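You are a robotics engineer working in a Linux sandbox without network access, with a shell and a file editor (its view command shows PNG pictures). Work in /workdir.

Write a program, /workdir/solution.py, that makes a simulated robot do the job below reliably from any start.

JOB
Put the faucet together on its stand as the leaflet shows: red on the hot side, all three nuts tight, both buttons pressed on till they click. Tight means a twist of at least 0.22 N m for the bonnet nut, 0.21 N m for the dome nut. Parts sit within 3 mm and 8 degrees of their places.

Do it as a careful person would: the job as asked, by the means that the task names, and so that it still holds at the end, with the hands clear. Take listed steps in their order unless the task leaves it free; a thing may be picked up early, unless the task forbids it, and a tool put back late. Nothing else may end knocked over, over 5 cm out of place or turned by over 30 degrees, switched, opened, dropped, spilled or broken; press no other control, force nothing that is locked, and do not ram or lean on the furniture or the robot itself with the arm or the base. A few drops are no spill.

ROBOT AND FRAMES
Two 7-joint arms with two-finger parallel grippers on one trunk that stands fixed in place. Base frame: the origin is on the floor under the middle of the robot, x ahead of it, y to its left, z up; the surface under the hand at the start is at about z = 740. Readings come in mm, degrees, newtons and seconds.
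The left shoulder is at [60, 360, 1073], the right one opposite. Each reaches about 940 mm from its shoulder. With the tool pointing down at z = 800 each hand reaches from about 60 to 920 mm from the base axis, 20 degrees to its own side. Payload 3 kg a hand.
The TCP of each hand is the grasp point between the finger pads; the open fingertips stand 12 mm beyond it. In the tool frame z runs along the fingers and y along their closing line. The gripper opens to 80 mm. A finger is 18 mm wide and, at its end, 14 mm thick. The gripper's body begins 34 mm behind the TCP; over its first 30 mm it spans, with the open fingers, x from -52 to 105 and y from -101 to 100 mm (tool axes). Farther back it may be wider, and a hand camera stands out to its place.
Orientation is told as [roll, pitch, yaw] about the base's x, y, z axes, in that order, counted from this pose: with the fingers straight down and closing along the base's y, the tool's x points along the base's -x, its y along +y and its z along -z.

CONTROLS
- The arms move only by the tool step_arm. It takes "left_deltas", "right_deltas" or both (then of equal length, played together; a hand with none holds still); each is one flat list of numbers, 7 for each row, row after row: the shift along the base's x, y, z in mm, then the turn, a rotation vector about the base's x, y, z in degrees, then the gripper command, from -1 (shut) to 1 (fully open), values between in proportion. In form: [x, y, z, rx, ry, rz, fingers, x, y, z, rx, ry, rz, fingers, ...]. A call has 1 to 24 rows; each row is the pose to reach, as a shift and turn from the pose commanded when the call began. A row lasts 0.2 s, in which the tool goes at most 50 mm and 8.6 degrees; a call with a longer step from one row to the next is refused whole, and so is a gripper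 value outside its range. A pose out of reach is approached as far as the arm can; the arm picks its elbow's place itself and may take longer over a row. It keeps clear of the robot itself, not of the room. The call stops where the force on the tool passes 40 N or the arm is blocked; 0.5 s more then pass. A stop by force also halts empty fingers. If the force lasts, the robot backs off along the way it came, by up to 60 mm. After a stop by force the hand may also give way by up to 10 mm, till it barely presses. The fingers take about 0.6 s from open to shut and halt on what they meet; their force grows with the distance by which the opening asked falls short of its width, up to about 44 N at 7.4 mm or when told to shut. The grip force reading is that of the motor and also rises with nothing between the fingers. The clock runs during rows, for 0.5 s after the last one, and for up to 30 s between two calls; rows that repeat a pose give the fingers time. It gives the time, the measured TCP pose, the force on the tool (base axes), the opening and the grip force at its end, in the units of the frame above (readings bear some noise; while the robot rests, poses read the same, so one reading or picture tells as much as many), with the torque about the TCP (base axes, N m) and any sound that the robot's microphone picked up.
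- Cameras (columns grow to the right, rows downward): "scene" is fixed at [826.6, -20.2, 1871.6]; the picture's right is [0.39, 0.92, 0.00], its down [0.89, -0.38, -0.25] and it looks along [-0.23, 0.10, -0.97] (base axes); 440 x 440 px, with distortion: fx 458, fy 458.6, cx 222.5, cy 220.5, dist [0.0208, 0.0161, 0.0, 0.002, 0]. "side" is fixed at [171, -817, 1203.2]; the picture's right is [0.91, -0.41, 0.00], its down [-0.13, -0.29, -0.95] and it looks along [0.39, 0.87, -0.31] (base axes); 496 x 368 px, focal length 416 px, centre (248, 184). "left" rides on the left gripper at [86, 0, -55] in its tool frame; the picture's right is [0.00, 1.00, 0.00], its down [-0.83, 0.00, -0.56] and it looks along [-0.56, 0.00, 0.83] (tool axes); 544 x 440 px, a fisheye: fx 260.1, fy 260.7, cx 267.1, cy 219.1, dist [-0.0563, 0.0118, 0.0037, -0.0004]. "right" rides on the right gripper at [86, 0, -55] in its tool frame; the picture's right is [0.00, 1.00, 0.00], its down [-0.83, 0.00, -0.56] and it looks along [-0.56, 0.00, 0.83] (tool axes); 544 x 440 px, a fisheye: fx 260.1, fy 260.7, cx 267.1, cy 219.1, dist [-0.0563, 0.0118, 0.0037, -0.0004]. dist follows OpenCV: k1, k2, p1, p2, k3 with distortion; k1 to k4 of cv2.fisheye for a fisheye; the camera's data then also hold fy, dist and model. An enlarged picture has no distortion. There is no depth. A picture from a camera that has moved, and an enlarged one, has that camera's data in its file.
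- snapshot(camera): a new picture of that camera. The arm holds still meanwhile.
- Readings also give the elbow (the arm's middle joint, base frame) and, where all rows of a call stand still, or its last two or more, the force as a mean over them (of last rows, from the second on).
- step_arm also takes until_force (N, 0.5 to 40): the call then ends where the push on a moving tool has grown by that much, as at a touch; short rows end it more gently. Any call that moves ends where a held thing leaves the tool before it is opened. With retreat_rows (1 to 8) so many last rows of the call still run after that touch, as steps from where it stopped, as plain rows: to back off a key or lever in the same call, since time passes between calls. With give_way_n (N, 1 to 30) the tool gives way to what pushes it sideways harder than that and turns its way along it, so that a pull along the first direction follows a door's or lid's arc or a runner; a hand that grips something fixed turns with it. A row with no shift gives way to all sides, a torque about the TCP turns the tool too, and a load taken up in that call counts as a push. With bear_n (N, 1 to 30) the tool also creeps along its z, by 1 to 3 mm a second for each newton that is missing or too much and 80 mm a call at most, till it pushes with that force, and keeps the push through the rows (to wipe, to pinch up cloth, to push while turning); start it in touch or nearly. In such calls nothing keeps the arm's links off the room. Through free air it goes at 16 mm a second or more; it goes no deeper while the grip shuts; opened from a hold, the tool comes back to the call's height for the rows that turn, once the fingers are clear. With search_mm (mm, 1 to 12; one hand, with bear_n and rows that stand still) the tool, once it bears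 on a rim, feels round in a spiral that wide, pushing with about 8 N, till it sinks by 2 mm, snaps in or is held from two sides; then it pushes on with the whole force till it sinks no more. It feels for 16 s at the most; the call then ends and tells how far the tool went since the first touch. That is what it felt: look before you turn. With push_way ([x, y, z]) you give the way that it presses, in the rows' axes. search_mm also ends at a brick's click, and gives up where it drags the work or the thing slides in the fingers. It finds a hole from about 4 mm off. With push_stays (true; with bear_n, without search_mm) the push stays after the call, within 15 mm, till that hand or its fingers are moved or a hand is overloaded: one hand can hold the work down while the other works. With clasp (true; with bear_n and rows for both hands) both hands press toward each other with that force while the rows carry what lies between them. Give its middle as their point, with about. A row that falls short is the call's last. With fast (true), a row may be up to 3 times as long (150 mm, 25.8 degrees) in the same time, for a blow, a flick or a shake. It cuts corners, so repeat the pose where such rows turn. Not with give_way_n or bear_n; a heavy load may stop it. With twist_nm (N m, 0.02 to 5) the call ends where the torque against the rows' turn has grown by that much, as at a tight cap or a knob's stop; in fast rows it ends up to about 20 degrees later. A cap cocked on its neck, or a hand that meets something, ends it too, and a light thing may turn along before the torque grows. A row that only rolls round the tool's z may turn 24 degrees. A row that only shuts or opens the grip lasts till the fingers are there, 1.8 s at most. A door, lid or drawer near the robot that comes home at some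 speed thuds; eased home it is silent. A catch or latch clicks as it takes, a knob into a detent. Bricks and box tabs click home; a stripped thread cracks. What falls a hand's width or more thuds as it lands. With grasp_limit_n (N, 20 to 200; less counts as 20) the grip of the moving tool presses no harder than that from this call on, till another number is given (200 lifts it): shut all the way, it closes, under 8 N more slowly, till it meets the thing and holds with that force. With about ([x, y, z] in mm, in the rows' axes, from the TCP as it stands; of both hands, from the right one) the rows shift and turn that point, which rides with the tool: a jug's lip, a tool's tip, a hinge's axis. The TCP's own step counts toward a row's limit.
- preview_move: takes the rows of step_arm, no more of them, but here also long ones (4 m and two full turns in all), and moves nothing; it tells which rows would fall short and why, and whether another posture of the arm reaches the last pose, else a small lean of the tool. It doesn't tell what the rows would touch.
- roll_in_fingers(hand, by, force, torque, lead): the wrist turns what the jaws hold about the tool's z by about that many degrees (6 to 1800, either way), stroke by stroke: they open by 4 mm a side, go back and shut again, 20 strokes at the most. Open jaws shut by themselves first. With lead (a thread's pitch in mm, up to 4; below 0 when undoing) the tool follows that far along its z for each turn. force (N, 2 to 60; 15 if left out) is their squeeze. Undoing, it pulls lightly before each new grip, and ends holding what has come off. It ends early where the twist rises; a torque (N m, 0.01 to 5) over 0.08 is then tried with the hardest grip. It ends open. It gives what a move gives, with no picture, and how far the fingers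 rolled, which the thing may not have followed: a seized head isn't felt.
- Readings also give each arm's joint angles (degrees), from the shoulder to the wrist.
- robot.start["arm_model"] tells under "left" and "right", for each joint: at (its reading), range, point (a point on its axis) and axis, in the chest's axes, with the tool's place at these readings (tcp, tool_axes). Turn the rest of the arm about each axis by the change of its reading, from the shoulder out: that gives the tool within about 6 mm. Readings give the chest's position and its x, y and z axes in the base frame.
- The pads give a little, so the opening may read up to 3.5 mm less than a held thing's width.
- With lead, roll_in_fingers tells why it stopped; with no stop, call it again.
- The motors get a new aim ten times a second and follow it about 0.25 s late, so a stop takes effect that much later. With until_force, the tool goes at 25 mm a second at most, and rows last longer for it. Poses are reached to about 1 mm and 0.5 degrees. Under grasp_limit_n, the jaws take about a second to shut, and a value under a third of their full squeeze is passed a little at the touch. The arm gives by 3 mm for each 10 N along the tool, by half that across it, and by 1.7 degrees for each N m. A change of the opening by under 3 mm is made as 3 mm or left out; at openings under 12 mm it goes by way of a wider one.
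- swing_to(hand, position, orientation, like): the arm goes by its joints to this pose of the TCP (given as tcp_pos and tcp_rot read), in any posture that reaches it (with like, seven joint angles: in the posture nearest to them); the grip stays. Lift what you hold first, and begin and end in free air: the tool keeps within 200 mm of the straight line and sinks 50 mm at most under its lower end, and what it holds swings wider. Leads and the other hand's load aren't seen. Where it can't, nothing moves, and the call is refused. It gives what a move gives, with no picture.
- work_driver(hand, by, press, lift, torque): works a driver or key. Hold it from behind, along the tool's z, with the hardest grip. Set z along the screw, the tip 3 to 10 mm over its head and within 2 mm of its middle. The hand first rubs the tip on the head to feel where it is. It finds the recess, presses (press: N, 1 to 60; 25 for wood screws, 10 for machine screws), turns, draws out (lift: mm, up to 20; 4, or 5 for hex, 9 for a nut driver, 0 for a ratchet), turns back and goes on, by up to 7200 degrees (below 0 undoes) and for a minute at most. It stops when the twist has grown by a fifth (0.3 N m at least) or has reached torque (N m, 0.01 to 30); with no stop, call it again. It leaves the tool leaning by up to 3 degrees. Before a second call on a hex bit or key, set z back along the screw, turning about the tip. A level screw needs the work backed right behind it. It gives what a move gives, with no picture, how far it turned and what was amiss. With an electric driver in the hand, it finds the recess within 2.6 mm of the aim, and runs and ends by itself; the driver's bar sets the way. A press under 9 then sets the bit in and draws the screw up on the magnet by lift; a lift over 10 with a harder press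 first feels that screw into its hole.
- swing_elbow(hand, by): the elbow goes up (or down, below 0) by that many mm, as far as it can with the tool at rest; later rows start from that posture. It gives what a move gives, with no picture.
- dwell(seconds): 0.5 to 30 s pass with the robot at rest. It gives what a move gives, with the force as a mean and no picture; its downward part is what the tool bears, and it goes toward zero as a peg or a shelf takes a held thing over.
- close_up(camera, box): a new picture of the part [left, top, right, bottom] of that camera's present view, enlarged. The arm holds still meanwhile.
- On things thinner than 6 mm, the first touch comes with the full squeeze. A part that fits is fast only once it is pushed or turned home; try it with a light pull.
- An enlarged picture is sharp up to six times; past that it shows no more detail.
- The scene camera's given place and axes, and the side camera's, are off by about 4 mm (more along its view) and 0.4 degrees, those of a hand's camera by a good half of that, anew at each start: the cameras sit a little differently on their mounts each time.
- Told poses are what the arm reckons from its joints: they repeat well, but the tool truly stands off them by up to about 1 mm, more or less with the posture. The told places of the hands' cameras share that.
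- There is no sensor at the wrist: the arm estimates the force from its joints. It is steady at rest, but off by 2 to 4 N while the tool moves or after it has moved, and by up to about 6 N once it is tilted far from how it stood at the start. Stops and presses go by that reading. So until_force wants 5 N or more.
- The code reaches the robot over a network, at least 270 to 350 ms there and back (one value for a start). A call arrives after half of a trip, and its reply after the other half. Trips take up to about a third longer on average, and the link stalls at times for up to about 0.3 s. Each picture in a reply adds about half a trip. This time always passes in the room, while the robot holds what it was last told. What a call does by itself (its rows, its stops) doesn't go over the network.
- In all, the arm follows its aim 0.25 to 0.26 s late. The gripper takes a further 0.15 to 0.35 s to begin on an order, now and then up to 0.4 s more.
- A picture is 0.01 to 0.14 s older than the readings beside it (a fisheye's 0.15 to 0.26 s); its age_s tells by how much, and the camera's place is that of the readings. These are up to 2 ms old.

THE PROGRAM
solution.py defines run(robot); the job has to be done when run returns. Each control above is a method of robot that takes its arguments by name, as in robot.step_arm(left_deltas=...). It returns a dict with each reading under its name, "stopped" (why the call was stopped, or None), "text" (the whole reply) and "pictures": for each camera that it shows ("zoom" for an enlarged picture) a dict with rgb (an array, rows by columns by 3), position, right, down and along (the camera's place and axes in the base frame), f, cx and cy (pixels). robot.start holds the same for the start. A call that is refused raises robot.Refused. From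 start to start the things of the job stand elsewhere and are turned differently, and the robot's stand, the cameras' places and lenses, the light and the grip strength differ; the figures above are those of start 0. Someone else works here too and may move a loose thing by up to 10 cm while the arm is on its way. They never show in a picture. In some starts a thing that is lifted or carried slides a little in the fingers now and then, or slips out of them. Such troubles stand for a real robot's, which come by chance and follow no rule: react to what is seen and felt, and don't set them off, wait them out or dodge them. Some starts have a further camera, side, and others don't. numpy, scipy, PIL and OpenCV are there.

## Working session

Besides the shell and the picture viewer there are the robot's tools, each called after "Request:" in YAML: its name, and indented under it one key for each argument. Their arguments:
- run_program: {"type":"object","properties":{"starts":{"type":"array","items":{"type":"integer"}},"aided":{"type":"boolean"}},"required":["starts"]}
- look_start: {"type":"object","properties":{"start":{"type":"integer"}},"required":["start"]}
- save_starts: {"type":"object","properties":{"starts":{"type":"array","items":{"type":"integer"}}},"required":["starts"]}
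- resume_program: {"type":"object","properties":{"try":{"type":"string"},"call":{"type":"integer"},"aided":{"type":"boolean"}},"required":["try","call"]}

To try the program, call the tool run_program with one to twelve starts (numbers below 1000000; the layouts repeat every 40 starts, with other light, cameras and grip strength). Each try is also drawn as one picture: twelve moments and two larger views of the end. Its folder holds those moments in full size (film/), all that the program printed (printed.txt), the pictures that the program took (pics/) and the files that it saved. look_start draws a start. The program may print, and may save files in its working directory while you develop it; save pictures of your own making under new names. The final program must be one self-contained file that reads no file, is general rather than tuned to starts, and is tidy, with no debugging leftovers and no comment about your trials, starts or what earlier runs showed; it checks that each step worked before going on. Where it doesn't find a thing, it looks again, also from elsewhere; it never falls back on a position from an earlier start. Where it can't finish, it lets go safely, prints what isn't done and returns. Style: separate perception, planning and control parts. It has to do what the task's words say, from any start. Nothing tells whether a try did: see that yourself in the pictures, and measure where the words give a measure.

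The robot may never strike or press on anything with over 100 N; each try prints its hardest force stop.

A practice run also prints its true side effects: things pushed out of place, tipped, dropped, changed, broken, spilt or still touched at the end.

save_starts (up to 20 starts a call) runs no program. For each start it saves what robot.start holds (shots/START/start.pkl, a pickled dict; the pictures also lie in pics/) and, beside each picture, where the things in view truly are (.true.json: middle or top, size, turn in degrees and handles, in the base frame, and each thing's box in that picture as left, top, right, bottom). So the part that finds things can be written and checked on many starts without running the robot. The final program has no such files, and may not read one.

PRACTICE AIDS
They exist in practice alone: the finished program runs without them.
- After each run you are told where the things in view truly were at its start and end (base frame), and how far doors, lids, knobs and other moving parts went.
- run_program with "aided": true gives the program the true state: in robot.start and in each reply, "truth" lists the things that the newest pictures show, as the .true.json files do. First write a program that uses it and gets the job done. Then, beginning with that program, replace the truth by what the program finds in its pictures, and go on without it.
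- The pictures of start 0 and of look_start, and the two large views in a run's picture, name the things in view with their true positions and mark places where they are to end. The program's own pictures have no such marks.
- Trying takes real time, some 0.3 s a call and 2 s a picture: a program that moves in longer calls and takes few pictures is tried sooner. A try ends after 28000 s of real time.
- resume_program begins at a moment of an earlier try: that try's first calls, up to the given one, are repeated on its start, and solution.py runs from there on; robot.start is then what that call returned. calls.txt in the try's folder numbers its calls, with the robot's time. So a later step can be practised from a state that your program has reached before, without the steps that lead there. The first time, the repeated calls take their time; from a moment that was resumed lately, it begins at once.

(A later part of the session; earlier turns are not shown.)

```bash
cd /workdir/dev; wc -l p*.py; cat p1_geometry.py p2_shapes.py
```

```text
   175 p1_geometry.py
   248 p2_shapes.py
   587 p3_perception.py
   556 p4_planning.py
   255 p5_control.py
   478 p6_job.py
    11 pics.py
  2310 total
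"""Put a two-handle faucet together on its stand, in the leaflet's order.

Parts of the program: geometry, shapes (the parts' drawings), perception (finding
shapes in the hand cameras' pictures), planning (grasps that are free and in reach),
control (the arms' motions) and the job's steps.  Units: mm, degrees, N and N m.
"""
from contextlib import suppress
from dataclasses import dataclass, field, replace
from functools import cached_property

import cv2
import numpy as np
from scipy.spatial import cKDTree
from scipy.spatial.transform import Rotation

# ======================================================================== geometry

X, Y, Z = np.eye(3)
TOOL_DOWN = np.diag([-1.0, 1.0, -1.0])


def unit(v):
    v = np.asarray(v, float)
    return v / np.maximum(np.linalg.norm(v, axis=-1, keepdims=True), 1e-9)


def turn(rotvec):
    """The rotation matrix of a rotation vector in degrees."""
    return Rotation.from_rotvec(rotvec, degrees=True).as_matrix()


def rotvec_of(rotation):
    return Rotation.from_matrix(rotation).as_rotvec(degrees=True)


def turn_between(a, b):
    """The least rotation that takes direction a to direction b."""
    axis = np.cross(a, b)
    return turn(unit(axis) * np.degrees(np.arctan2(np.linalg.norm(axis), np.dot(a, b))))


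def frame(position=(0, 0, 0), rotation=None):
    pose = np.eye(4)
    pose[:3, 3] = position
    if rotation is not None:
        pose[:3, :3] = rotation
    return pose


def inverse(pose):
    return frame(-pose[:3, 3] @ pose[:3, :3], pose[:3, :3].T)


def carry(pose, points):
    """Points of a frame, told in that frame's parent."""
    return np.asarray(points, float) @ pose[:3, :3].T + pose[:3, 3]


def shifted(pose, shift):
    return frame(pose[:3, 3] + shift, pose[:3, :3])


def at_height(pose, z):
    return shifted(pose, Z * (z - pose[2, 3]))


def heading(direction):
    return np.degrees(np.arctan2(direction[1], direction[0]))


def tilt_of(pose):
    return np.degrees(np.arccos(np.clip(pose[2, 2], -1, 1)))


def apart(a, b):
    """The level distance between two poses."""
    return np.linalg.norm(a[:2, 3] - b[:2, 3])


def alike(a, b, distance, angle):
    """Whether two poses are within a level distance and an angle of each other."""
    return apart(a, b) < distance and np.linalg.norm(rotvec_of(a[:3, :3] @ b[:3, :3].T)) < angle


def wrap(angle, period=360.0):
    return (angle + period / 2) % period - period / 2


def ramp(value, low, high):
    return np.clip((value - low) / (high - low), 0, 1)


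class Cylinder:
    def __init__(self, start, end, radius):
        self.start, self.end, self.radius = np.array(start, float), np.array(end, float), radius
        self.length = np.linalg.norm(self.end - self.start)
        self.axis = unit(self.end - self.start)
        bulge = radius * np.sqrt(np.maximum(1 - self.axis ** 2, 0))
        self.bounds = np.minimum(self.start, self.end) - bulge, np.maximum(self.start, self.end) + bulge

    def distance(self, points):
        offset = points - (self.start + self.end) / 2
        along = offset @ self.axis
        out = np.sqrt(np.maximum(np.sum(offset ** 2, -1) - along ** 2, 0)) - self.radius
        past = np.abs(along) - self.length / 2
        return np.hypot(np.maximum(out, 0), np.maximum(past, 0)) + np.minimum(np.maximum(out, past), 0)

    def skin(self, spacing):
        rings = [(self.radius, z) for z in np.linspace(0, self.length, int(self.length / spacing) + 2)]
        rings += [(r, z) for r in np.arange(1, self.radius, spacing) for z in (0, self.length)]
        points = np.vstack([circle(r, z, count=max(6, int(6.3 * r / spacing)))[0] for r, z in rings])
        return carry(frame(self.start, turn_between(Z, self.axis)), points)

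    def outline(self, eye):
        """The two straight edges that an eye sees at the cylinder's sides."""
        toward = eye - self.start - self.axis * ((eye - self.start) @ self.axis)
        near = min(self.radius / max(np.linalg.norm(toward), 1e-6), 1.0)
        across = np.cross(self.axis, unit(toward)) * np.sqrt(1 - near ** 2)
        sides = [self.radius * (unit(toward) * near + way * across) for way in (1, -1)]
        return [line(self.start + side, self.end + side, 2.5) for side in sides]


class Box:
    def __init__(self, low, high):
        self.bounds = self.low, self.high = np.array(low, float), np.array(high, float)

    def distance(self, points):
        past = np.maximum(self.low - points, points - self.high)
        return np.linalg.norm(np.maximum(past, 0), axis=-1) + np.minimum(past.max(-1), 0)

    def skin(self, spacing):
        ticks = [np.linspace(a, b, int((b - a) / spacing) + 2) for a, b in zip(self.low, self.high)]
        points = np.stack(np.meshgrid(*ticks), -1).reshape(-1, 3)
        return points[self.distance(points) > -1e-6]


def line(start, end, spacing=4.0):
    """An edge, as points and their tangents."""
    start, end = np.array(start, float), np.array(end, float)
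    count = max(2, int(np.linalg.norm(end - start) / spacing))
    steps = (np.arange(count)[:, None] + 0.5) / count
    return start + steps * (end - start), np.tile(unit(end - start), (count, 1))


def loop(points):
    return points, unit(np.roll(points, -1, 0) - np.roll(points, 1, 0))


def circle(radius, z, x=0.0, y=0.0, count=36, lobes=0, depth=0.0):
    angle = (np.arange(count) + 0.5) * 2 * np.pi / count
    radius = radius - depth * (1 + np.cos(lobes * angle)) / 2
    return loop(np.stack([x + radius * np.cos(angle), y + radius * np.sin(angle), z + 0 * angle], 1))


def rectangle(x0, x1, y0, y1, z, spacing=4.0, corner=0.0):
    return [line((x0 + corner, y, z), (x1 - corner, y, z), spacing) for y in (y0, y1)] + \
           [line((x, y0 + corner, z), (x, y1 - corner, z), spacing) for x in (x0, x1)]


def patch(x0, x1, y0, y1, z, spacing=3.0):
    """Points that fill a level rectangle."""
    xs, ys = np.meshgrid(np.arange(x0 + 1, x1, spacing), np.arange(y0 + 1, y1, spacing))
    return np.stack([xs.ravel(), ys.ravel(), np.full(xs.size, float(z))], 1)


def band(inner, outer, z, x=0.0, y=0.0):
    """Points that fill a level ring."""
    return np.vstack([circle(r, z, x, y, max(8, int(3 * r)))[0] for r in np.arange(inner, outer + 0.1, 1.5)])


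def border(x0, x1, y0, y1, z):
    """Points just outside a level rectangle."""
    return np.vstack([edge[0] for gap in (4, 7) for edge in rectangle(x0 - gap, x1 + gap, y0 - gap, y1 + gap, z)])


# ========================================================================== shapes

TABLE_Z = 740.0
DECK_HEIGHT = 50.0
VALVE_Y, VALVE_TOP, POST_TOP, ROD_X = 51.0, 30.0, 75.0, 22.0


@dataclass(eq=False)
class Shape:
    """A rigid thing in its own frame: z is up and 0 at its foot."""
    name: str
    solids: list
    edges: list = field(default_factory=list)      # sharp edges, as points and tangents
    barrels: list = field(default_factory=list)    # cylinders whose sides show as edges
    paint: list = field(default_factory=list)      # (colour, weight, points); below 0: not that colour
    period: float = 0.0                            # it looks the same after this turn; 0 if round
    rests: tuple = (frame(),)                      # its poses when it lies at the table's origin
    spacing: float = 4.0                           # of the points that stand for its surface
    leans: bool = False                            # it is long enough to lie half on something else
    tumbled_from: 'Shape' = None                   # the part of which this is the look when it has fallen over

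    @property
    def part(self):
        return self.tumbled_from or self

    @property
    def round(self):
        """Whether it hardly matters how it is turned about its z."""
        return self.period <= 90

    @cached_property
    def skin(self):
        return np.vstack([solid.skin(self.spacing) for solid in self.solids])

    @cached_property
    def middle(self):
        """The middle of its main colour, else of its body."""
        points = self.paint[0][2] if self.paint else self.skin
        return (points.min(0) + points.max(0)) / 2

    @cached_property
    def height(self):
        return self.skin[:, 2].max()

    @cached_property
    def radius(self):
        return np.linalg.norm(self.skin[:, :2], axis=1).max()

    @cached_property
    def span(self):
        """How far round its middle a picture of it should reach."""
        return np.abs(self.skin - self.middle).max() + 14

    def distance(self, points):
        return np.min([solid.distance(points) for solid in self.solids], axis=0)

    def outline(self, eye):
        curves = self.edges + [edge for barrel in self.barrels for edge in barrel.outline(eye)]
        return np.vstack([curve[0] for curve in curves]), np.vstack([curve[1] for curve in curves])


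def upright(radius, low, high, x=0.0, y=0.0):
    return Cylinder((x, y, low), (x, y, high), radius)


def disc_paint(colour, inner, outer, z):
    return [(colour, 1.0, band(inner + 1.5, outer - 1.5, z)), (colour, -1.0, band(outer + 4, outer + 7, z))]


def make_stand():
    """Its origin is where the post meets the deck; the hot side is +y and the spout points to -x."""
    valves = [upright(13.8, 0, VALVE_TOP, y=y) for y in (VALVE_Y, -VALVE_Y)]
    hot, cold = (-40.5, -29.7, 34.2, 67.9, 0), (-40.5, -29.7, -67.9, -34.2, 0)
    deck = (-42.2, 46, -100, 100, 0)
    blank = patch(*deck, spacing=5)
    return Shape(
        'stand',
        [Box((-42.2, -100, -10), (46, 100, 0)), Box((-35, -90, -46), (39, 90, -10)),
         Box((-52, -115, -50), (52, 115, -45)), upright(7.9, 0, 63), upright(5, 63, POST_TOP), *valves],
        rectangle(*deck) + rectangle(*hot, 2) + rectangle(*cold, 2),
        [upright(7.8, 14, 58)] + [upright(13.75, 13, 27, y=y) for y in (VALVE_Y, -VALVE_Y)],
        [('white', 0.6, blank[(np.abs(blank[:, 0] - 2) > 22) | (np.abs(blank[:, 1]) > 75)]),
         ('white', -0.6, border(*deck)), ('red', 0.25, patch(*hot)), ('blue', 0.25, patch(*cold)),
         ('brass', 0.2, np.vstack([band(1, 9, 0, y=y) for y in (VALVE_Y, 0, -VALVE_Y)]))],
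        360, (frame(Z * DECK_HEIGHT),))


def make_strip(name, colour, thickness, ribs=()):
    """The gasket and the deck plate: the origin is the middle hole, and the small hole lies at +x."""
    holes = [(14.7, 0, VALVE_Y), (14.7, 0, -VALVE_Y), (8.7, 0, 0), (4.0, ROD_X, 0)]
    outer = (-24, 31, -83, 83, thickness)
    face = patch(-22, 30, -78, 79, thickness)
    for radius, x, y in holes:
        face = face[np.hypot(face[:, 0] - x, face[:, 1] - y) > radius + 1.5]
    return Shape(
        name, [Box((-24, -83, 0), (31, 83, thickness)), *ribs],
        rectangle(*outer, corner=16) + [circle(r, thickness, x, y, 32 if r > 5 else 20) for r, x, y in holes],
        [], [(colour, 1.0, face), (colour, -0.5, border(*outer)),
             (colour, -0.5, np.vstack([band(1, 10, thickness, y=y) for y in (VALVE_Y, -VALVE_Y)]))],
        360, leans=True)


def make_cartridge(colour):
    return Shape(
        colour + ' cartridge', [upright(9.9, 0, 20), upright(4, 20, 59)],
        [circle(9.8, 19.3), circle(3.9, 58.2, count=16)],
        [upright(9.9, 9, 19), upright(4, 24, 57)], disc_paint(colour, 2.5, 10, 16))


def make_button(colour):
    return Shape(colour + ' button', [upright(10.9, 0, 9.3), upright(9.4, 9.3, 11)],
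                 [circle(9.4, 11), circle(10.9, 9.3), circle(10.9, 4.8), circle(10.9, 0)],
                 [upright(10.9, 1, 9)], disc_paint(colour, -0.5, 11, 9))


def make_spout():
    """Its origin is under the hub; the outlet is at -x and the lift rod's guide at +x."""
    bends = [(-13, 0, 29.3), (-60, 0, 50.5), (-95, 0, 55.7), (-105, 0, 38)]
    tubes = [Cylinder(a, b, 9.8) for a, b in zip(bends, bends[1:])]
    solids = [upright(15, 0, 49), upright(7.5, 0, 19, ROD_X), *tubes]
    plane = patch(-130, 45, -15, 85, 0, 2.0)[:, [0, 2, 1]]
    gap = np.min([solid.distance(plane) for solid in solids], axis=0)
    rests = tuple(frame(Z * 15, turn(Y * -3.3) @ turn(X * way)) for way in (90, -90))
    return Shape(
        'spout', solids, [circle(15, 0), circle(15, 49), circle(8.1, 49, count=24),
                          circle(7.5, 0, ROD_X, count=16), circle(7.5, 19, ROD_X, count=16)],
        solids, [('pale', 1.0, plane[gap < -3]), ('pale', -1.0, plane[(gap > 3) & (gap < 9)])], 360, rests, leans=True)


STAND = make_stand()
GASKET = make_strip('gasket', 'black', 3)
PLATE = make_strip('deck plate', 'pale', 9, [Box((18, y - 1.5, 9), (30, y + 1.5, 14)) for y in (-10, 10)])
SEAT = Shape('valve seat', [upright(9.9, 0, 10)], [circle(9.8, 9.7), circle(9.8, 0.3), circle(4.9, 10, count=20)],
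             [upright(9.9, 1, 9)], disc_paint('black', 3, 10, 6))
CARTRIDGES = {colour: make_cartridge(colour) for colour in ('red', 'blue')}
BONNET = Shape('bonnet nut', [upright(17, 0, 16)],
               [circle(18, 15.7, count=72, lobes=12, depth=1.2), circle(5.3, 15.7, count=24)],
               [], disc_paint('brass', 6, 17, 16), 30)
SPOUT = make_spout()
DOME = Shape('dome nut', [upright(14, 0, 14.8), upright(11, 14.8, 18)],
             [circle(11, 18), circle(14, 14.8), circle(13.8, 0)], [], disc_paint('pale', -0.5, 13, 16))
SLEEVE = Shape('trim sleeve', [upright(22.4, 0, 30)], [circle(22.2, 29.8, count=60), circle(5.3, 30, count=24)],
               [], disc_paint('pale', 6, 22, 30))
HANDLE = Shape('handle', [upright(20.5, 0, 24)],
               [circle(21, 23.8, count=64, lobes=8, depth=1.2), circle(4.5, 24, count=24)],
               [], disc_paint('pale', 5, 20, 24), 45)
BUTTONS = {colour: make_button(colour) for colour in ('red', 'blue')}
ROD = Shape('lift rod', [upright(2.6, 0, 100.7), upright(7.3, 100.7, 113.5), upright(5.5, 113.5, 116)],
            [circle(2.6, 0), circle(7.3, 100.7), circle(7.3, 113.5), circle(5.5, 116)],
            [upright(2.6, 2, 98), upright(7.3, 102, 113)])
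ROD_TIP = Shape('rod tip', ROD.solids, [circle(2.6, 0, count=24)], [upright(2.6, 0.5, 14)])
PAST_ROD_TIP = Shape('past the rod tip', ROD.solids, [], [upright(2.6, -14, -3)])
ROD_SOCKET = np.array([55.0, 0.0, 12.0])
HOLDER = Shape('rod holder', [Box((-75, -30, 0), (75, 30, 10)), upright(12, 10, 38, ROD_SOCKET[0]),
                              upright(7, 10, 33, -20.5)],
               [*rectangle(-75, 75, -30, 30, 10), circle(12, 38, ROD_SOCKET[0]), circle(7, 33, -20.5)], [],
               [('dark', 1.0, patch(-74, 75, -29, 30, 10)), ('dark', -1.0, border(-75, 75, -30, 30, 10))], 360)
RACK = Shape('rack', [Box((-75, -50, 0), (75, 50, 6))] + [Box((-75, y - 5, 6), (75, y + 5, 18)) for y in (-30, 30)],
             rectangle(-75, 75, -50, 50, 6) + [edge for y in (-30, 30) for edge in rectangle(-75, 75, y - 5, y + 5, 18)],
             [], [('brass', 1.0, patch(-74, 75, -49, 50, 8)), ('brass', -1.0, border(-75, 75, -50, 50, 8))], 180)
LEAFLET = Shape('leaflet', [Box((0, -210, 0), (4, 210, 300))],
                [line((0, -210, 0), (0, 210, 0), 8)] + [line((0, y, 0), (0, y, 90)) for y in (-210, 210)], [],
                [('white', 1.0, patch(2, 14, -205, 205, 0)[:, [2, 1, 0]]),
                 ('white', -0.7, patch(-28, -6, -205, 205, 0)[:, [2, 1, 0]]),
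                 ('white', -0.3, np.vstack([patch(2, 14, y, y + 24, 0) for y in (-240, 216)])[:, [2, 1, 0]])],
                360, (frame(Z * 2, turn(Y * 35)),), spacing=12)

LOOSE_PARTS = {GASKET: 1, PLATE: 1, SEAT: 2, CARTRIDGES['red']: 1, CARTRIDGES['blue']: 1, BONNET: 2, SPOUT: 1,
               DOME: 1, SLEEVE: 2, HANDLE: 2, BUTTONS['red']: 1, BUTTONS['blue']: 1, ROD: 1}

# The edges that show at a round part's foot, and its colour.
FEET = {SEAT: ([circle(4.9, 0, count=20)], 'black'),
        BONNET: ([circle(18, 0.3, count=72, lobes=12, depth=1.2), circle(14.7, 0, count=48)], 'brass'),
        DOME: ([circle(14, 0), circle(5, 0, count=24)], 'pale'),
        SLEEVE: ([circle(22.2, 0.2, count=60), circle(20, 0, count=60)], 'pale'),
        HANDLE: ([circle(21, 0.2, count=64, lobes=8, depth=1.2), circle(4.5, 0, count=24)], 'pale'),
        ROD: ([], 'pale'), **{shape: ([circle(9.8, 0.3)], colour) for colour, shape in CARTRIDGES.items()},
        **{shape: ([circle(4.3, 0, count=30)], colour) for colour, shape in BUTTONS.items()}}


def on_its_side(shape):
    foot, colour = FEET[shape]
    plane = patch(-shape.radius - 9, shape.radius + 9, -9, shape.height + 9, 0, 1.0)[:, [0, 2, 1]]
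    gap, stem = shape.distance(plane), (plane[:, 2] > 20) & (shape in CARTRIDGES.values())
    paint = [(colour, 1.0, plane[(gap < -1.2) & ~stem]), (colour, -1.0, plane[(gap > 3) & (gap < 7)])]
    if stem.any():
        paint = [(colour, 0.6, paint[0][2]), ('brass', 0.6, plane[(gap < -1.2) & stem]), paint[1]]
    rest = frame(Z * 2.6, turn(X * 87.3)) if shape is ROD else frame(Z * shape.radius, turn(X * 90))
    return replace(shape, edges=shape.edges + foot, barrels=shape.solids, paint=paint, period=360, rests=(rest,),
                   leans=shape is ROD, tumbled_from=shape)


def upside_down(shape):
    foot, colour = FEET[shape]
    return replace(shape, edges=foot + [circle(10.9, 0)] * (shape in BUTTONS.values()), barrels=[],
                   paint=disc_paint(colour, 4, shape.radius, 2), rests=(frame(Z * shape.height, turn(X * 180)),),
                   tumbled_from=shape)


ON_ITS_SIDE = {shape: on_its_side(shape) for shape in FEET}
UPSIDE_DOWN = {shape: upside_down(shape) for shape in (BONNET, DOME, SLEEVE, *BUTTONS.values())}
EITHER_WAY_UP = (SEAT, HANDLE)


def looks_of(part):
    """The shapes that a part may show on the table."""
    return [part] * (part is not ROD) + [forms[part] for forms in (ON_ITS_SIDE, UPSIDE_DOWN) if part in forms]


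@dataclass(eq=False)
class Thing:
    shape: Shape
    pose: np.ndarray
    score: float = 0.0

    @property
    def position(self):
        return self.pose[:3, 3]

    @property
    def skin(self):
        return carry(self.pose, self.shape.skin)

    @property
    def middle(self):
        return carry(self.pose, self.shape.middle)

    def distance(self, points):
        return self.shape.distance(carry(inverse(self.pose), points))


FINGERTIP = 12.0
PALM = [Box((-20, -101, -62), (20, 101, -35)), Box((-29, -102, -112), (29, 102, -62)),
        Box((-53, -15, -86), (-28, 15, -45)), Box((73, -16, -88), (111, 16, -49)), Box((28, -8, -102), (76, 8, -70)),
        upright(55, -260, -112)]


def gripper(opening):
    """The hand's shape in the tool frame."""
    fingers = []
    for way in (1, -1):
        for width, inner, outer, back, front in ((9, 0, 14.5, -9, FINGERTIP), (10.5, 6, 21, -18, -9),
                                                 (11, 10, 27, -36, -18)):
            near, far = sorted(way * (opening / 2 + y) for y in (inner, outer))
            fingers.append(Box((-width, near, back), (width, far, front)))
    return Shape('gripper', fingers + PALM)
```

```bash
cd /workdir/dev; cat p3_perception.py
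```

```text
# ====================================================================== perception

LEAN_MARGIN = 0.04, 0.12
EDGE_CONTRAST = 1.6     # grey levels a pixel: weaker slopes are grain


class Camera:
    """What has been learned about a hand's camera."""

    def __init__(self):
        self.mount = frame()                        # its true place in the frame that it is told to have
        self.table_colour = np.full(3, 128.0)


def pose_of_picture(picture):
    return frame(picture['position'], np.stack([picture[key] for key in ('right', 'down', 'along')], 1))


class View:
    """An enlarged picture (so without distortion), with the hand that took it."""

    def __init__(self, picture, camera, hand=None):
        self.rgb = picture['rgb'].astype(np.float32)
        self.told = pose_of_picture(picture)
        self.focal, self.centre = picture['f'], np.array([picture['cx'], picture['cy']])
        self.camera, self.hand = camera, hand
        self.size = np.array(self.rgb.shape[1::-1])

    @property
    def pose(self):
        return self.told @ self.camera.mount

    @property
    def eye(self):
        return self.pose[:3, 3]

    @cached_property
    def smooth(self):
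        return cv2.GaussianBlur(self.rgb, (0, 0), 0.9)

    @cached_property
    def slopes(self):
        soft = cv2.GaussianBlur(self.rgb, (0, 0), 1.5)
        return [cv2.Sobel(soft, -1, dx, 1 - dx, scale=1 / 8) for dx in (1, 0)]

    @cached_property
    def colours(self):
        """How much each pixel is of each colour, judged against the green table."""
        r, g, b = np.log((cv2.GaussianBlur(self.rgb, (0, 0), 1.2) + 8) / (self.camera.table_colour + 8)).T
        warm, cool, light = (r - g).T, (b - g).T, np.maximum(np.maximum(r, g), b).T
        red = ramp(warm + 0.8 * np.minimum(cool, 0), 0.3, 0.55)
        blue = ramp(cool - warm, 0.25, 0.5)
        brass = ramp(-cool, 0.17, 0.33) * (1 - red)
        black = ramp(-light, 0.7, 1.0) * (1 - brass) * (1 - red) * (1 - blue)
        plain = np.clip(1 - red - blue - brass - black, 0, 1)
        grey = ramp(warm + 0.3 * cool, 0.0, 0.13) * plain
        maps = dict(red=red, blue=blue, brass=brass, black=black,
                    pale=np.maximum(grey, ramp(light, 0.15, 0.5) * plain),
                    white=grey * ramp(light, -0.1, 0.15), dark=grey * ramp(-light, 0.05, 0.25) + black,
                    green=plain - grey)
        return {name: np.ascontiguousarray(value, np.float32) for name, value in maps.items()}

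    def project(self, points):
        """The pixels of points of the base frame, and the size of a pixel there."""
        local = carry(inverse(self.pose), points)
        depth = np.maximum(local[..., 2:], 1e-3)
        return self.centre + self.focal * local[..., :2] / depth, depth[..., 0] / self.focal

    def margin(self, pixels):
        return np.minimum(pixels, self.size - 1 - pixels).min(-1)

    def shows(self, point, margin=10):
        return self.margin(self.project(point)[0]) > margin

    def hidden(self, points, screens, owner=None):
        """Which of the points lie behind one of the screens, the thing that they belong to, or the hand."""
        steps = np.geomspace(0.8, 130, 36)[None, :, None]
        rays = points[:, None] + steps * unit(self.eye - points)[:, None]
        blocked = np.zeros(len(points), bool)
        for thing in screens:
            blocked |= (thing.distance(rays) < 0.05 * steps[..., 0] - 0.5).any(1)
        if owner is not None:
            blocked |= (owner.distance(rays) < -0.25).any(1)
        if self.hand is not None:
            lengths = np.minimum(np.arange(50, 140, 2.5), np.linalg.norm(points - self.eye, axis=1)[:, None] - 0.8)
            local = carry(inverse(self.hand.pose), self.eye + lengths[..., None] * unit(points - self.eye)[:, None])
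            blocked |= np.min([solid.distance(local) for solid in self.hand.shape.solids[:7]], axis=(0, 2)) < 0.5
        return blocked


def sample(image, pixels):
    pixels = np.clip(pixels, -1e4, 1e4).astype(np.float32)
    return cv2.remap(image, pixels[..., 0], pixels[..., 1], cv2.INTER_LINEAR, borderMode=cv2.BORDER_REPLICATE)


class Trace:
    """The visible edges of a thing, as they should lie in one view."""

    def __init__(self, view, thing, screens=()):
        self.view = view
        points, tangents = thing.shape.outline(carry(inverse(thing.pose), view.eye))
        seen = view.margin(view.project(carry(thing.pose, points))[0]) > 4
        seen[seen] = ~view.hidden(carry(thing.pose, points[seen]), screens, thing)
        self.own, self.tangents = points[seen], tangents[seen]
        self.place(thing.pose)

    def place(self, pose):
        self.points = carry(pose, self.own)
        self.pixels, self.scale = self.view.project(self.points)
        self.along = unit(self.view.project(self.points + 0.1 * self.tangents @ pose[:3, :3].T)[0] - self.pixels)
        self.normals = np.stack([-self.along[:, 1], self.along[:, 0]], 1)
        # How far each edge moves across itself in the picture (in mm at its depth) as its point moves.
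        camera = self.view.pose[:3, :3]
        slant = np.sum(self.normals * (self.pixels - self.view.centre), 1) / self.view.focal
        self.pull = np.column_stack([self.normals, -slant]) @ camera.T

    def measure(self, reach):
        """How far (mm) across each edge the picture's own edge lies, and whether there is one."""
        span = max(2.0, reach / np.median(self.scale))
        steps = np.arange(-np.ceil(span) - 1.5, np.ceil(span) + 1.6, 0.5)
        across = self.pixels[:, None] + self.normals[:, None] * steps[None, :, None]
        profile = sum(sample(self.view.smooth, across + k * self.along[:, None]) for k in (-2, -1, 0, 1, 2)) / 5
        slope = np.linalg.norm(profile[:, 2:] - profile[:, :-2], axis=2) / np.sqrt(3)
        before, middle, after = slope[:, :-2], slope[:, 1:-1], slope[:, 2:]
        steps = steps[2:-2]
        peaks = np.sqrt(middle) * (middle >= np.maximum(before, after)) * np.exp(-0.5 * (steps / span) ** 2)
        pick = np.arange(len(peaks)), peaks.argmax(1)
        bend = np.minimum(before[pick] - 2 * middle[pick] + after[pick], -1e-6)
        offset = steps[pick[1]] + 0.25 * (before[pick] - after[pick]) / bend
        return offset * self.scale, (peaks[pick] > 0) & (middle[pick] > EDGE_CONTRAST)

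    def agreement(self):
        """For each point, how well an edge of the picture lies on it: 0 to 1."""
        offset, found = self.measure(0.8)
        return found * np.exp(-0.5 * (offset / np.maximum(0.35, 0.6 * self.scale)) ** 2)

    def support(self, shifts):
        """The summed strength of the picture's edges under the trace, for each shift of the thing."""
        pixels = self.view.project(self.points + shifts[:, None])[0]
        slope = sum(sample(image, pixels) * self.normals[:, k, None] for k, image in enumerate(self.view.slopes))
        return np.tanh(np.linalg.norm(slope, axis=2) / 8).sum(1)


def traces_of(thing, views, screens=()):
    return [trace for trace in (Trace(view, thing, screens) for view in views) if len(trace.own) >= 8]


def small_move(change):
    return frame(change[:3], turn(change[3:]))


def levers(pull, arms, axes):
    return np.hstack([pull @ axes, np.radians(np.cross(arms, pull)) @ axes])


def fit(thing, views, slack, screens=(), reach=2.5, pivot=None, camera=None):
    """The thing moved till its edges lie on the pictures' edges; its score tells how well they do.

    slack is how far it may plausibly be off: three shifts and three turns in the pivot's frame.
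    Given a camera (the one that took the views), its mount is fitted along with the thing.
    """
    slack = np.maximum(np.concatenate([slack, [2.5, 2.5, 2.5, 0.3, 0.3, 0.3] if camera else []]), 1e-3)
    change, result = np.zeros(len(slack)), Thing(thing.shape, thing.pose)
    pivot = frame(thing.position) if pivot is None else pivot
    traces = traces_of(result, views, screens)
    for round_, now in enumerate(np.geomspace(reach, 0.5, 8)):
        if round_ == 4:
            traces = traces_of(result, views, screens)
        if not traces:
            return result
        rows, misses, weights, tolerances = [], [], [], []
        for trace in traces:
            offset, found = trace.measure(now)
            row = levers(trace.pull, trace.points - pivot[:3, 3], pivot[:3, :3])
            if camera:
                row = np.hstack([row, -levers(trace.pull, trace.points - trace.view.eye, trace.view.pose[:3, :3])])
            rows.append(row)
            misses.append(offset)
            weights.append(found * min(1.0, 30 / len(offset)) / (0.06 + 0.3 * trace.scale) ** 2)
            tolerances.append(np.maximum(now / 3, 0.4 * trace.scale))
        rows, misses, weights, tolerances = map(np.concatenate, (rows, misses, weights, tolerances))
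        step = np.zeros(len(slack))
        for _ in range(6):
            trust = weights / (1 + ((misses - rows @ step) / tolerances) ** 2)
            step = np.linalg.solve(rows.T @ (rows * trust[:, None]) + np.diag(slack ** -2.0),
                                   rows.T @ (trust * misses) - change / slack ** 2)
        change += step
        result.pose = pivot @ small_move(change[:6]) @ inverse(pivot) @ thing.pose
        if camera:
            camera.mount = small_move(change[6:])
        for trace in traces:
            trace.place(result.pose)
    agreement = np.concatenate([trace.agreement() for trace in traces])
    result.score = agreement.sum() / max(len(agreement), 30)
    return result


def confirms(view, thing, screens=()):
    """The share of a thing's edges that a view bears out; 1 if it shows too few of them to tell."""
    trace = Trace(view, thing, screens)
    return trace.agreement().mean() if len(trace.own) >= 25 else 1.0


def slide_onto_edges(thing, views, shifts, screens=()):
    """The thing at that one of the shifts where the most edges lie under its own."""
    traces = traces_of(thing, views, screens)
    if not traces:
        return Thing(thing.shape, thing.pose)
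    support = sum(trace.support(shifts) for trace in traces) / max(30, sum(len(trace.own) for trace in traces))
    return Thing(thing.shape, shifted(thing.pose, shifts[support.argmax()]), support.max())


def grid(first, second, span, spacing):
    """Shifts that fill a square along two directions."""
    ticks = np.arange(-span, span + 1e-6, spacing)
    return (ticks[:, None, None] * first + ticks[None, :, None] * second).reshape(-1, 3)


def paint_score(thing, views, screens=()):
    """How well the colours in the views suit the thing: about 1 at best."""
    total = 0.0
    for colour, weight, points in thing.shape.paint:
        points = carry(thing.pose, points[::len(points) // 80 + 1])
        values = []
        for view in views:
            pixels = view.project(points)[0]
            seen = (view.margin(pixels) > 1) & ~view.hidden(points, screens)
            values.append(sample(view.colours[colour], pixels[None])[0][seen])
        values = np.concatenate(values)
        total += weight * (values.mean() if len(values) else 0.0)
    return total


def centred(shape, pose):
    """The pose, shifted so that the shape's middle lies over the origin."""
    return shifted(pose, -carry(pose, shape.middle) * (X + Y))


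class Mosaic:
    """The views' colours, laid out on level planes as if seen from straight above."""

    low, high, spacing = np.array([180.0, -760.0]), np.array([1060.0, 760.0]), 2.5

    def __init__(self, views):
        self.views = views
        ticks = [np.arange(a, b, self.spacing) for a, b in zip(self.low, self.high)]
        self.cells = np.stack(np.meshgrid(*ticks, [0.0], indexing='ij'), -1)[:, :, 0]
        self.planes = {}

    def layer(self, colour, z):
        z = 8 * round(z / 8)
        if z not in self.planes:
            cells, looks = self.cells + Z * z, []
            for view in self.views:
                pixels = view.project(cells)[0].astype(np.float32)
                weight = ramp(view.margin(pixels), 0, 15) * unit(view.eye - cells)[..., 2] ** 10
                looks.append((view, pixels, weight.astype(np.float32)))
            self.planes[z] = looks
        looks = self.planes[z]
        return sum(sample(view.colours[colour], pixels) * weight for view, pixels, weight in looks) / \
            np.maximum(sum(weight for _, _, weight in looks), 1e-6)

    @cached_property
    def table(self):
        """The cells that lie well inside the table's edges."""
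        green = cv2.morphologyEx((self.layer('green', TABLE_Z) > 0.4).astype(np.uint8), cv2.MORPH_OPEN, np.ones((9, 9)))
        if not green.any():
            return green == 0
        return cv2.erode(cv2.fillConvexPoly(green, cv2.convexHull(cv2.findNonZero(green)), 1), np.ones((21, 21))) > 0

    def candidates(self, shape, count, known=(), floor=TABLE_Z):
        """The poses on a level floor, clear of known things, at which the colours suit the shape best."""
        best = np.full(self.cells.shape[:2], -np.inf)
        chosen, poses = np.zeros(best.shape, int), []
        height = carry(shape.rests[0], shape.middle)[2]
        layers = {colour: self.layer(colour, floor + height) for colour in {entry[0] for entry in shape.paint}}
        for rest in shape.rests:
            for yaw in [0] if shape.round else np.arange(0, shape.period, 5):
                pose = frame(rotation=turn(Z * yaw)) @ centred(shape, rest)
                score = sum(cv2.filter2D(layer, -1, self.kernel(shape, pose, colour), borderType=cv2.BORDER_CONSTANT)
                            for colour, layer in layers.items())
                chosen[score > best] = len(poses)
                best = np.maximum(best, score)
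                poses.append(pose)
        best[~self.table] = -np.inf
        if floor > TABLE_Z and not shape.leans:     # it needs something to lie on
            best[self.footprints(known, floor - 3) == 0] = -np.inf
        best -= 0.5 * self.footprints(known, floor)
        found = []
        for _ in range(count):
            cell = np.unravel_index(best.argmax(), best.shape)
            if best[cell] < 0.15:
                break
            found.append(Thing(shape, shifted(poses[chosen[cell]], self.cells[cell] + Z * floor), best[cell]))
            best[np.linalg.norm(self.cells - self.cells[cell], axis=2) < min(shape.radius + 4, 30)] = -np.inf
        return found

    def footprints(self, things, floor):
        """The cells over which one of the things stands higher than a floor."""
        taken = np.zeros(self.cells.shape[:2], np.uint8)
        for thing in things:
            for solid in thing.shape.solids:
                skin = carry(thing.pose, solid.skin(thing.shape.spacing))
                cells = np.rint((skin[skin[:, 2] > floor + 1, :2] - self.low) / self.spacing).astype(np.int32)
                if len(cells):
                    cv2.fillConvexPoly(taken, cv2.convexHull(cells[:, ::-1].copy()), 1)
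        return taken

    def kernel(self, shape, pose, colour):
        entries = [(weight, np.rint(carry(pose, points)[:, :2] / self.spacing).astype(int))
                   for name, weight, points in shape.paint if name == colour]
        half = np.max([np.abs(cells).max(0) for _, cells in entries], axis=0)
        kernel = np.zeros(2 * half + 1, np.float32)
        for weight, cells in entries:
            np.add.at(kernel, tuple((cells + half).T), weight / len(cells))
        return kernel


def facing(views, thing, count=3):
    """Those of the views that show a thing best."""
    shown = [view for view in views if view.shows(thing.middle)]
    return sorted(shown, key=lambda view: np.linalg.norm(view.eye - thing.middle))[:count]


def about_middle(thing, rotation):
    middle = thing.middle
    return Thing(thing.shape, frame(middle) @ frame(rotation=rotation) @ frame(-middle) @ thing.pose)


def rested(thing):
    """A thing raised or lowered till it touches the table."""
    return Thing(thing.shape, shifted(thing.pose, Z * (TABLE_Z - thing.skin[:, 2].min())))


def laid(shape, place, yaw=0.0):
    """A shape lying on the table with its middle over a place."""
    return Thing(shape, frame((*place[:2], TABLE_Z), turn(Z * yaw)) @ centred(shape, shape.rests[0]))


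def at_rest(thing):
    """How a thing will lie once it is let go on the table: a list of one, or of none if that can't be told."""
    part, tilt = thing.shape.part, tilt_of(thing.pose)
    if part.round:
        forms = (part, ON_ITS_SIDE[part], part if part in EITHER_WAY_UP else UPSIDE_DOWN.get(part))
        form = forms[round(tilt / 90)]
        known = form in looks_of(part) and abs(wrap(tilt, 90)) < 18
        return [laid(form, carry(thing.pose, form.middle * Z), heading(thing.pose[:, 2]) + 90)] if known else []
    ups = [thing.pose[:3, :3] @ rest[2, :3] for rest in part.rests]
    return [rested(about_middle(thing, turn_between(up, Z))) for up in ups if up[2] > 0.95]


def variants(guess):
    """The turns and leans that the colours alone can't tell from a guess."""
    shape = guess.shape
    if shape.round:
        return [about_middle(guess, turn(Z * shape.period * k / 3)) for k in range(3 if shape.period else 1)]
    yaws = (0, -3, 3) if shape is SPOUT or shape.period < 360 else (0, -3, 3, 180, 177, 183)
    if shape.part.round and not shape.leans:
        yaws = range(0, 360, 12)
    things = [about_middle(guess, turn(Z * yaw)) for yaw in yaws]
    if shape is PLATE:
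        leans = [X * a for a in (-8, 8)] + [Y * a for a in (-20, -10, 10, 20)]
        things += [rested(about_middle(thing, turn(thing.pose[:3, :3] @ lean))) for thing in things for lean in leans]
    if shape is SPOUT:
        things += [rested(about_middle(thing, turn(np.cross(thing.pose[:3, 0], Z) * a)))
                   for thing in things for a in (-9, 9)]
    return things


def refit(thing, views, screens=(), reach=2.5):
    """A lying thing fitted to the views; its score is the product of its edges' and its colours'.

    A long one counts as lying flat unless it clearly leans: chrome looks thinner than it is, and so farther.
    """
    shape = thing.shape
    close = sum(np.linalg.norm(view.eye - thing.middle) < 250 for view in views)
    level = [4, 4, 1.0 * (close > 1 and shape is not SPOUT), 0, 0, 6 if shape.period else 0]
    fits = [fit(flat, views, level, screens, reach) for flat in (at_rest(thing) if shape.leans else [thing])]
    if shape.leans:
        leaning = fit(thing, views, [4, 4, 3, 5, 5, 6], screens, reach)
        if leaning.skin[:, 2].min() < TABLE_Z - 1.5:
            leaning = fit(rested(leaning), views, level, screens, reach)
        if not fits or leaning.score > fits[0].score + LEAN_MARGIN[shape is SPOUT]:
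            fits = [leaning]
    if shape.paint:
        fits[0].score *= ramp(paint_score(fits[0], views, screens), 0.0, 0.45)
    return fits[0]


def settle(guesses, views, screens=(), spread=6):
    """The best fit that lies near one of the guesses."""
    slid = [slide_onto_edges(guess, views, grid(X, Y, spread, 1.2), screens) for guess in guesses]
    slid.sort(key=lambda thing: -thing.score)
    return max((refit(thing, views, screens) for thing in slid[:4]), key=lambda thing: thing.score)


def relocate(thing, views, screens, doubtful):
    """A lying part fitted anew to close views; if it is doubtful, also as it would look had it fallen otherwise."""
    if thing.shape is ROD:
        return fit(thing, views, [1.5, 1.5, 0, 2, 2, 0], screens, reach=4)
    fits = [refit(thing, views, screens), settle(variants(thing), views, screens, 4)]
    fits += [settle(variants(laid(shape, thing.middle)), views, screens)
             for shape in looks_of(thing.shape.part) if doubtful and shape is not thing.shape]
    return max(fits, key=lambda other: other.score - 0.06 * (other.pose[:3, 2] @ thing.pose[:3, 2] < 0.8))


def refit_held(thing, tool, view, screens):
    """A held part fitted to a view: as it was gripped or slid straight down, unless it has clearly moved more."""
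    slid = fit(thing, [view], [0.1, 0.5, 1.5, 0, 0, 0], screens, pivot=tool)
    moved = fit(slid, [view], [1.5, 0.3, 1.5, 0, 0, 0], screens, pivot=tool)
    turned = fit(moved, [view], [1.5, 0.3, 1.5, 0.5, 4, 0.5], screens, pivot=tool)
    if not thing.shape.part.round:
        return turned
    best = max((slid, 0), (moved, 0.12), (turned, 0.27), key=lambda entry: entry[0].score - entry[1])[0]
    off_centre = carry(inverse(tool), best.middle)[1]
    return Thing(best.shape, shifted(best.pose, -off_centre * tool[:3, 1]), best.score)


def find_offered(thing, hand, view):
    """A part in the other hand, between whose pads it may have sagged or slid."""
    sagged = [Thing(thing.shape, hand.pose @ frame(rotation=turn(Y * angle)) @ inverse(hand.pose) @ thing.pose)
              for angle in range(-16, 17, 4)]
    shifts = grid(hand.pose[:3, 0], hand.pose[:3, 2], 15, 1.25)
    slid = sorted((slide_onto_edges(guess, [view], shifts, [hand]) for guess in sagged), key=lambda guess: -guess.score)
    return max((fit(guess, [view], [2, 1, 2, 2, 2, 2], [hand], pivot=hand.pose) for guess in slid[:4]),
               key=lambda guess: guess.score)


def find_tip(rod, tool, view, screens):
    """The held rod, turned about the fingers till its tip lies where the view shows its edges to end."""
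    tip, past = (Trace(view, Thing(shape, rod.pose), screens) for shape in (ROD_TIP, PAST_ROD_TIP))
    if len(tip.own) < 18 or not len(past.own):
        return rod
    shifts = grid(np.cross(tool[:3, 1], rod.pose[:3, 2]), tool[:3, 1] / 3, 10, 0.33)
    support = tip.support(shifts) / len(tip.own) - 0.5 * past.support(shifts) / len(past.own)
    shift = shifts[np.argmax(support - 0.015 * np.linalg.norm(shifts, axis=1))]
    swing = turn_between(rod.position - tool[:3, 3], rod.position + shift - tool[:3, 3])
    return Thing(rod.shape, frame(tool[:3, 3], swing) @ frame(-tool[:3, 3]) @ rod.pose, rod.score)


def overlap(a, b):
    return max(np.mean(b.distance(a.skin) < -1), np.mean(a.distance(b.skin) < -1)) > 0.15


def paint_scores(thing, shifts, turns, views):
    """How well the views' colours suit a thing after each of many shifts and turns about its middle."""
    scores = np.zeros(len(shifts))
    for colour, weight, points in thing.shape.paint:
        arms = carry(thing.pose, points[::len(points) // 45 + 1]) - thing.middle
        points = thing.middle + shifts[:, None] + arms @ turns.transpose(0, 2, 1)
        pixels = [view.project(points)[0] for view in views]
        seen = np.array([view.margin(spots) > 1 for view, spots in zip(views, pixels)])
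        values = np.array([sample(view.colours[colour], spots) for view, spots in zip(views, pixels)])
        scores += weight * (values * seen).sum((0, 2)) / np.maximum(seen.sum((0, 2)), 1.5 * len(arms))
        scores -= np.maximum(TABLE_Z - points[..., 2].min(1), 0) / 50 * (weight > 0)
    return scores


def drift_onto_colours(guess, views):
    """A long thing, shifted and turned till its colours agree best with those of the views.

    Many turns and slopes try their luck by random steps; the worse ones drop out as the steps get shorter.
    """
    random = np.random.default_rng(0)
    turns = np.array([turn(Z * yaw) @ turn(guess.pose[:3, 0] * slope) for yaw in range(0, 360, 15) for slope in (-28, 0, 28)])
    shifts = np.zeros((len(turns), 3))
    for spread, count in zip(np.geomspace(13, 1.5, 16), np.geomspace(72, 3, 16).astype(int)):
        steps = random.normal(0, spread, (2, 1200 // count, len(turns), 3))
        steps[:, 0] = 0
        shifts, turns = shifts + steps[0], turn(steps[1].reshape(-1, 3)).reshape(-1, *turns.shape) @ turns
        scores = paint_scores(guess, shifts.reshape(-1, 3), turns.reshape(-1, 3, 3), views).reshape(len(shifts), -1)
        lines = np.argsort(-scores.max(0))[:count]
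        shifts, turns = (array[scores.argmax(0)[lines], lines] for array in (shifts, turns))
    return Thing(guess.shape, shifted(about_middle(guess, turns[0]).pose, shifts[0]))


def slanting_fits(shape, mosaic, known):
    """Fits of a long thing that may lie anyhow on or against others."""
    fits = []
    for height in (10, 35, 60, 85):
        for guess in mosaic.candidates(shape, 2, known, TABLE_Z + height):
            views = facing(mosaic.views, guess, 6)
            if len(views) > 1:
                thing = drift_onto_colours(guess, views)
                turned = [thing] + [about_middle(thing, turn(thing.pose[:3, 2] * 180))] * (shape in (GASKET, PLATE))
                fits += [refit(fit(other, views, [6, 6, 6, 8, 8, 6], known, 6), views, known) for other in turned]
    return fits


def level_fits(shape, count, mosaic, known, floor):
    """Fits of a thing at so many of its likeliest places on a floor."""
    guesses = [(guess, facing(mosaic.views, guess)) for guess in mosaic.candidates(shape, count, known, floor)]
    return [settle(variants(guess), views, known) for guess, views in guesses if views]


def best_fits(fits, wanted, known, least):
    """As many of the fits as are wanted of each part, if they are good and clear of known things."""
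    found = []
    for thing in sorted(fits, key=lambda thing: -thing.score):
        part = thing.shape.part
        if thing.score > least and sum(other.shape.part is part for other in found) < wanted[part] \
                and not any(overlap(thing, other) for other in [*known, *found]):
            found.append(thing)
    return found


def recognise(wanted, mosaic, known, least=0.3, floor=TABLE_Z, tumbled=False):
    """The wanted parts (with their numbers) as far as the mosaic's views show them on a floor."""
    shapes = [shape for part in wanted for shape in looks_of(part) if tumbled or not shape.tumbled_from]
    fits = [thing for shape in shapes for thing in level_fits(shape, wanted[shape.part] + 3, mosaic, known, floor)]
    return best_fits(fits, wanted, known, least)


def recognise_strays(wanted, mosaic, known):
    """The wanted parts, also where they have fallen onto known things or lean on them."""
    flat = [thing for thing in known if thing.shape in (STAND, HOLDER, RACK, GASKET, PLATE)]
    floors = {round(carry(thing.pose, thing.shape.solids[0].high)[2]) for thing in flat}
    fits = []
    for shape in [shape for part in wanted for shape in looks_of(part)]:
        fits += level_fits(shape, wanted[shape.part] + 3, mosaic, known, TABLE_Z)
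        if shape.leans:
            fits += slanting_fits(shape, mosaic, known)
        else:
            fits += [thing for floor in floors for thing in level_fits(shape, 2, mosaic, known, floor)]
    return best_fits(fits, wanted, known, 0.3)


class Scene:
    """What is known to be on the table."""

    def __init__(self):
        self.stand = {}         # its pose as each hand sees it
        self.furniture = []     # the leaflet, the rack and the rod's holder
        self.loose = []         # the parts that lie about
        self.built = []         # the parts on the stand, in its frame
        self.upset = False      # whether a part has been lost, so that it or others may have fallen over

    def things(self, side, without=None, built=None):
        """All things but one, as a hand sees them, with all or so many of the parts on the stand."""
        stand = self.stand[side]
        faucet = [Thing(STAND, stand)] + [Thing(part.shape, stand @ part.pose) for part in self.built[:built]]
        return [thing for thing in faucet + self.furniture + self.loose if thing is not without]

    def around(self, side, thing, span=150):
        """The other things that may hide one."""
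        return [other for other in self.things(side, thing) if other.distance(thing.middle) < span]

    def lying(self, part):
        return [thing for thing in self.loose if thing.shape.part is part]

    def missing(self):
        """The parts whose places aren't known, with their numbers."""
        known = [thing.shape.part for thing in self.loose + self.built]
        return {shape: number - known.count(shape) for shape, number in LOOSE_PARTS.items()
                if number > known.count(shape)}

    def take_stock(self, side, mosaic):
        """Forget the parts that the mosaic's views don't bear out; find the furniture and the unknown parts."""
        self.upset = bool(self.loose or self.built)
        self.loose = [thing for thing in self.loose if thing.shape is ROD
                      or refit(thing, facing(mosaic.views, thing), self.around(side, thing)).score > 0.38]
        if GASKET in self.missing():
            self.loose += recognise({GASKET: 1}, mosaic, self.things(side), floor=TABLE_Z + RACK.height)
        have = [thing.shape for thing in self.furniture]
        self.furniture += recognise({shape: 1 for shape in (LEAFLET, RACK, HOLDER) if shape not in have},
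                                    mosaic, self.things(side))
        self.loose += recognise(self.missing(), mosaic, self.things(side), 0.45 if self.upset else 0.3, tumbled=self.upset)

    def expect_rod(self):
        """The thin rod doesn't show from afar while it stands in its holder."""
        if ROD in self.missing():
            self.loose += [Thing(ROD, holder.pose @ frame(ROD_SOCKET)) for holder in self.furniture
                           if holder.shape is HOLDER]

    def review(self, side, view):
        """Forget the parts that a view shows to be gone, and look in it for the missing ones."""
        count = len(self.loose)
        for thing in [thing for thing in self.loose if thing.shape is not ROD]:
            others = self.around(side, thing)
            spots = carry(thing.pose, thing.shape.paint[0][2][::7])
            if view.shows(spots, 15).all() and view.hidden(spots, others).mean() < 0.2:
                if refit(thing, [view], others).score < 0.2 and settle([thing], [view], others).score < 0.25:
                    self.loose.remove(thing)
        if len(self.loose) < count:
            self.loose += recognise(self.missing(), Mosaic([view]), self.things(side), 0.45, tumbled=self.upset)
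```

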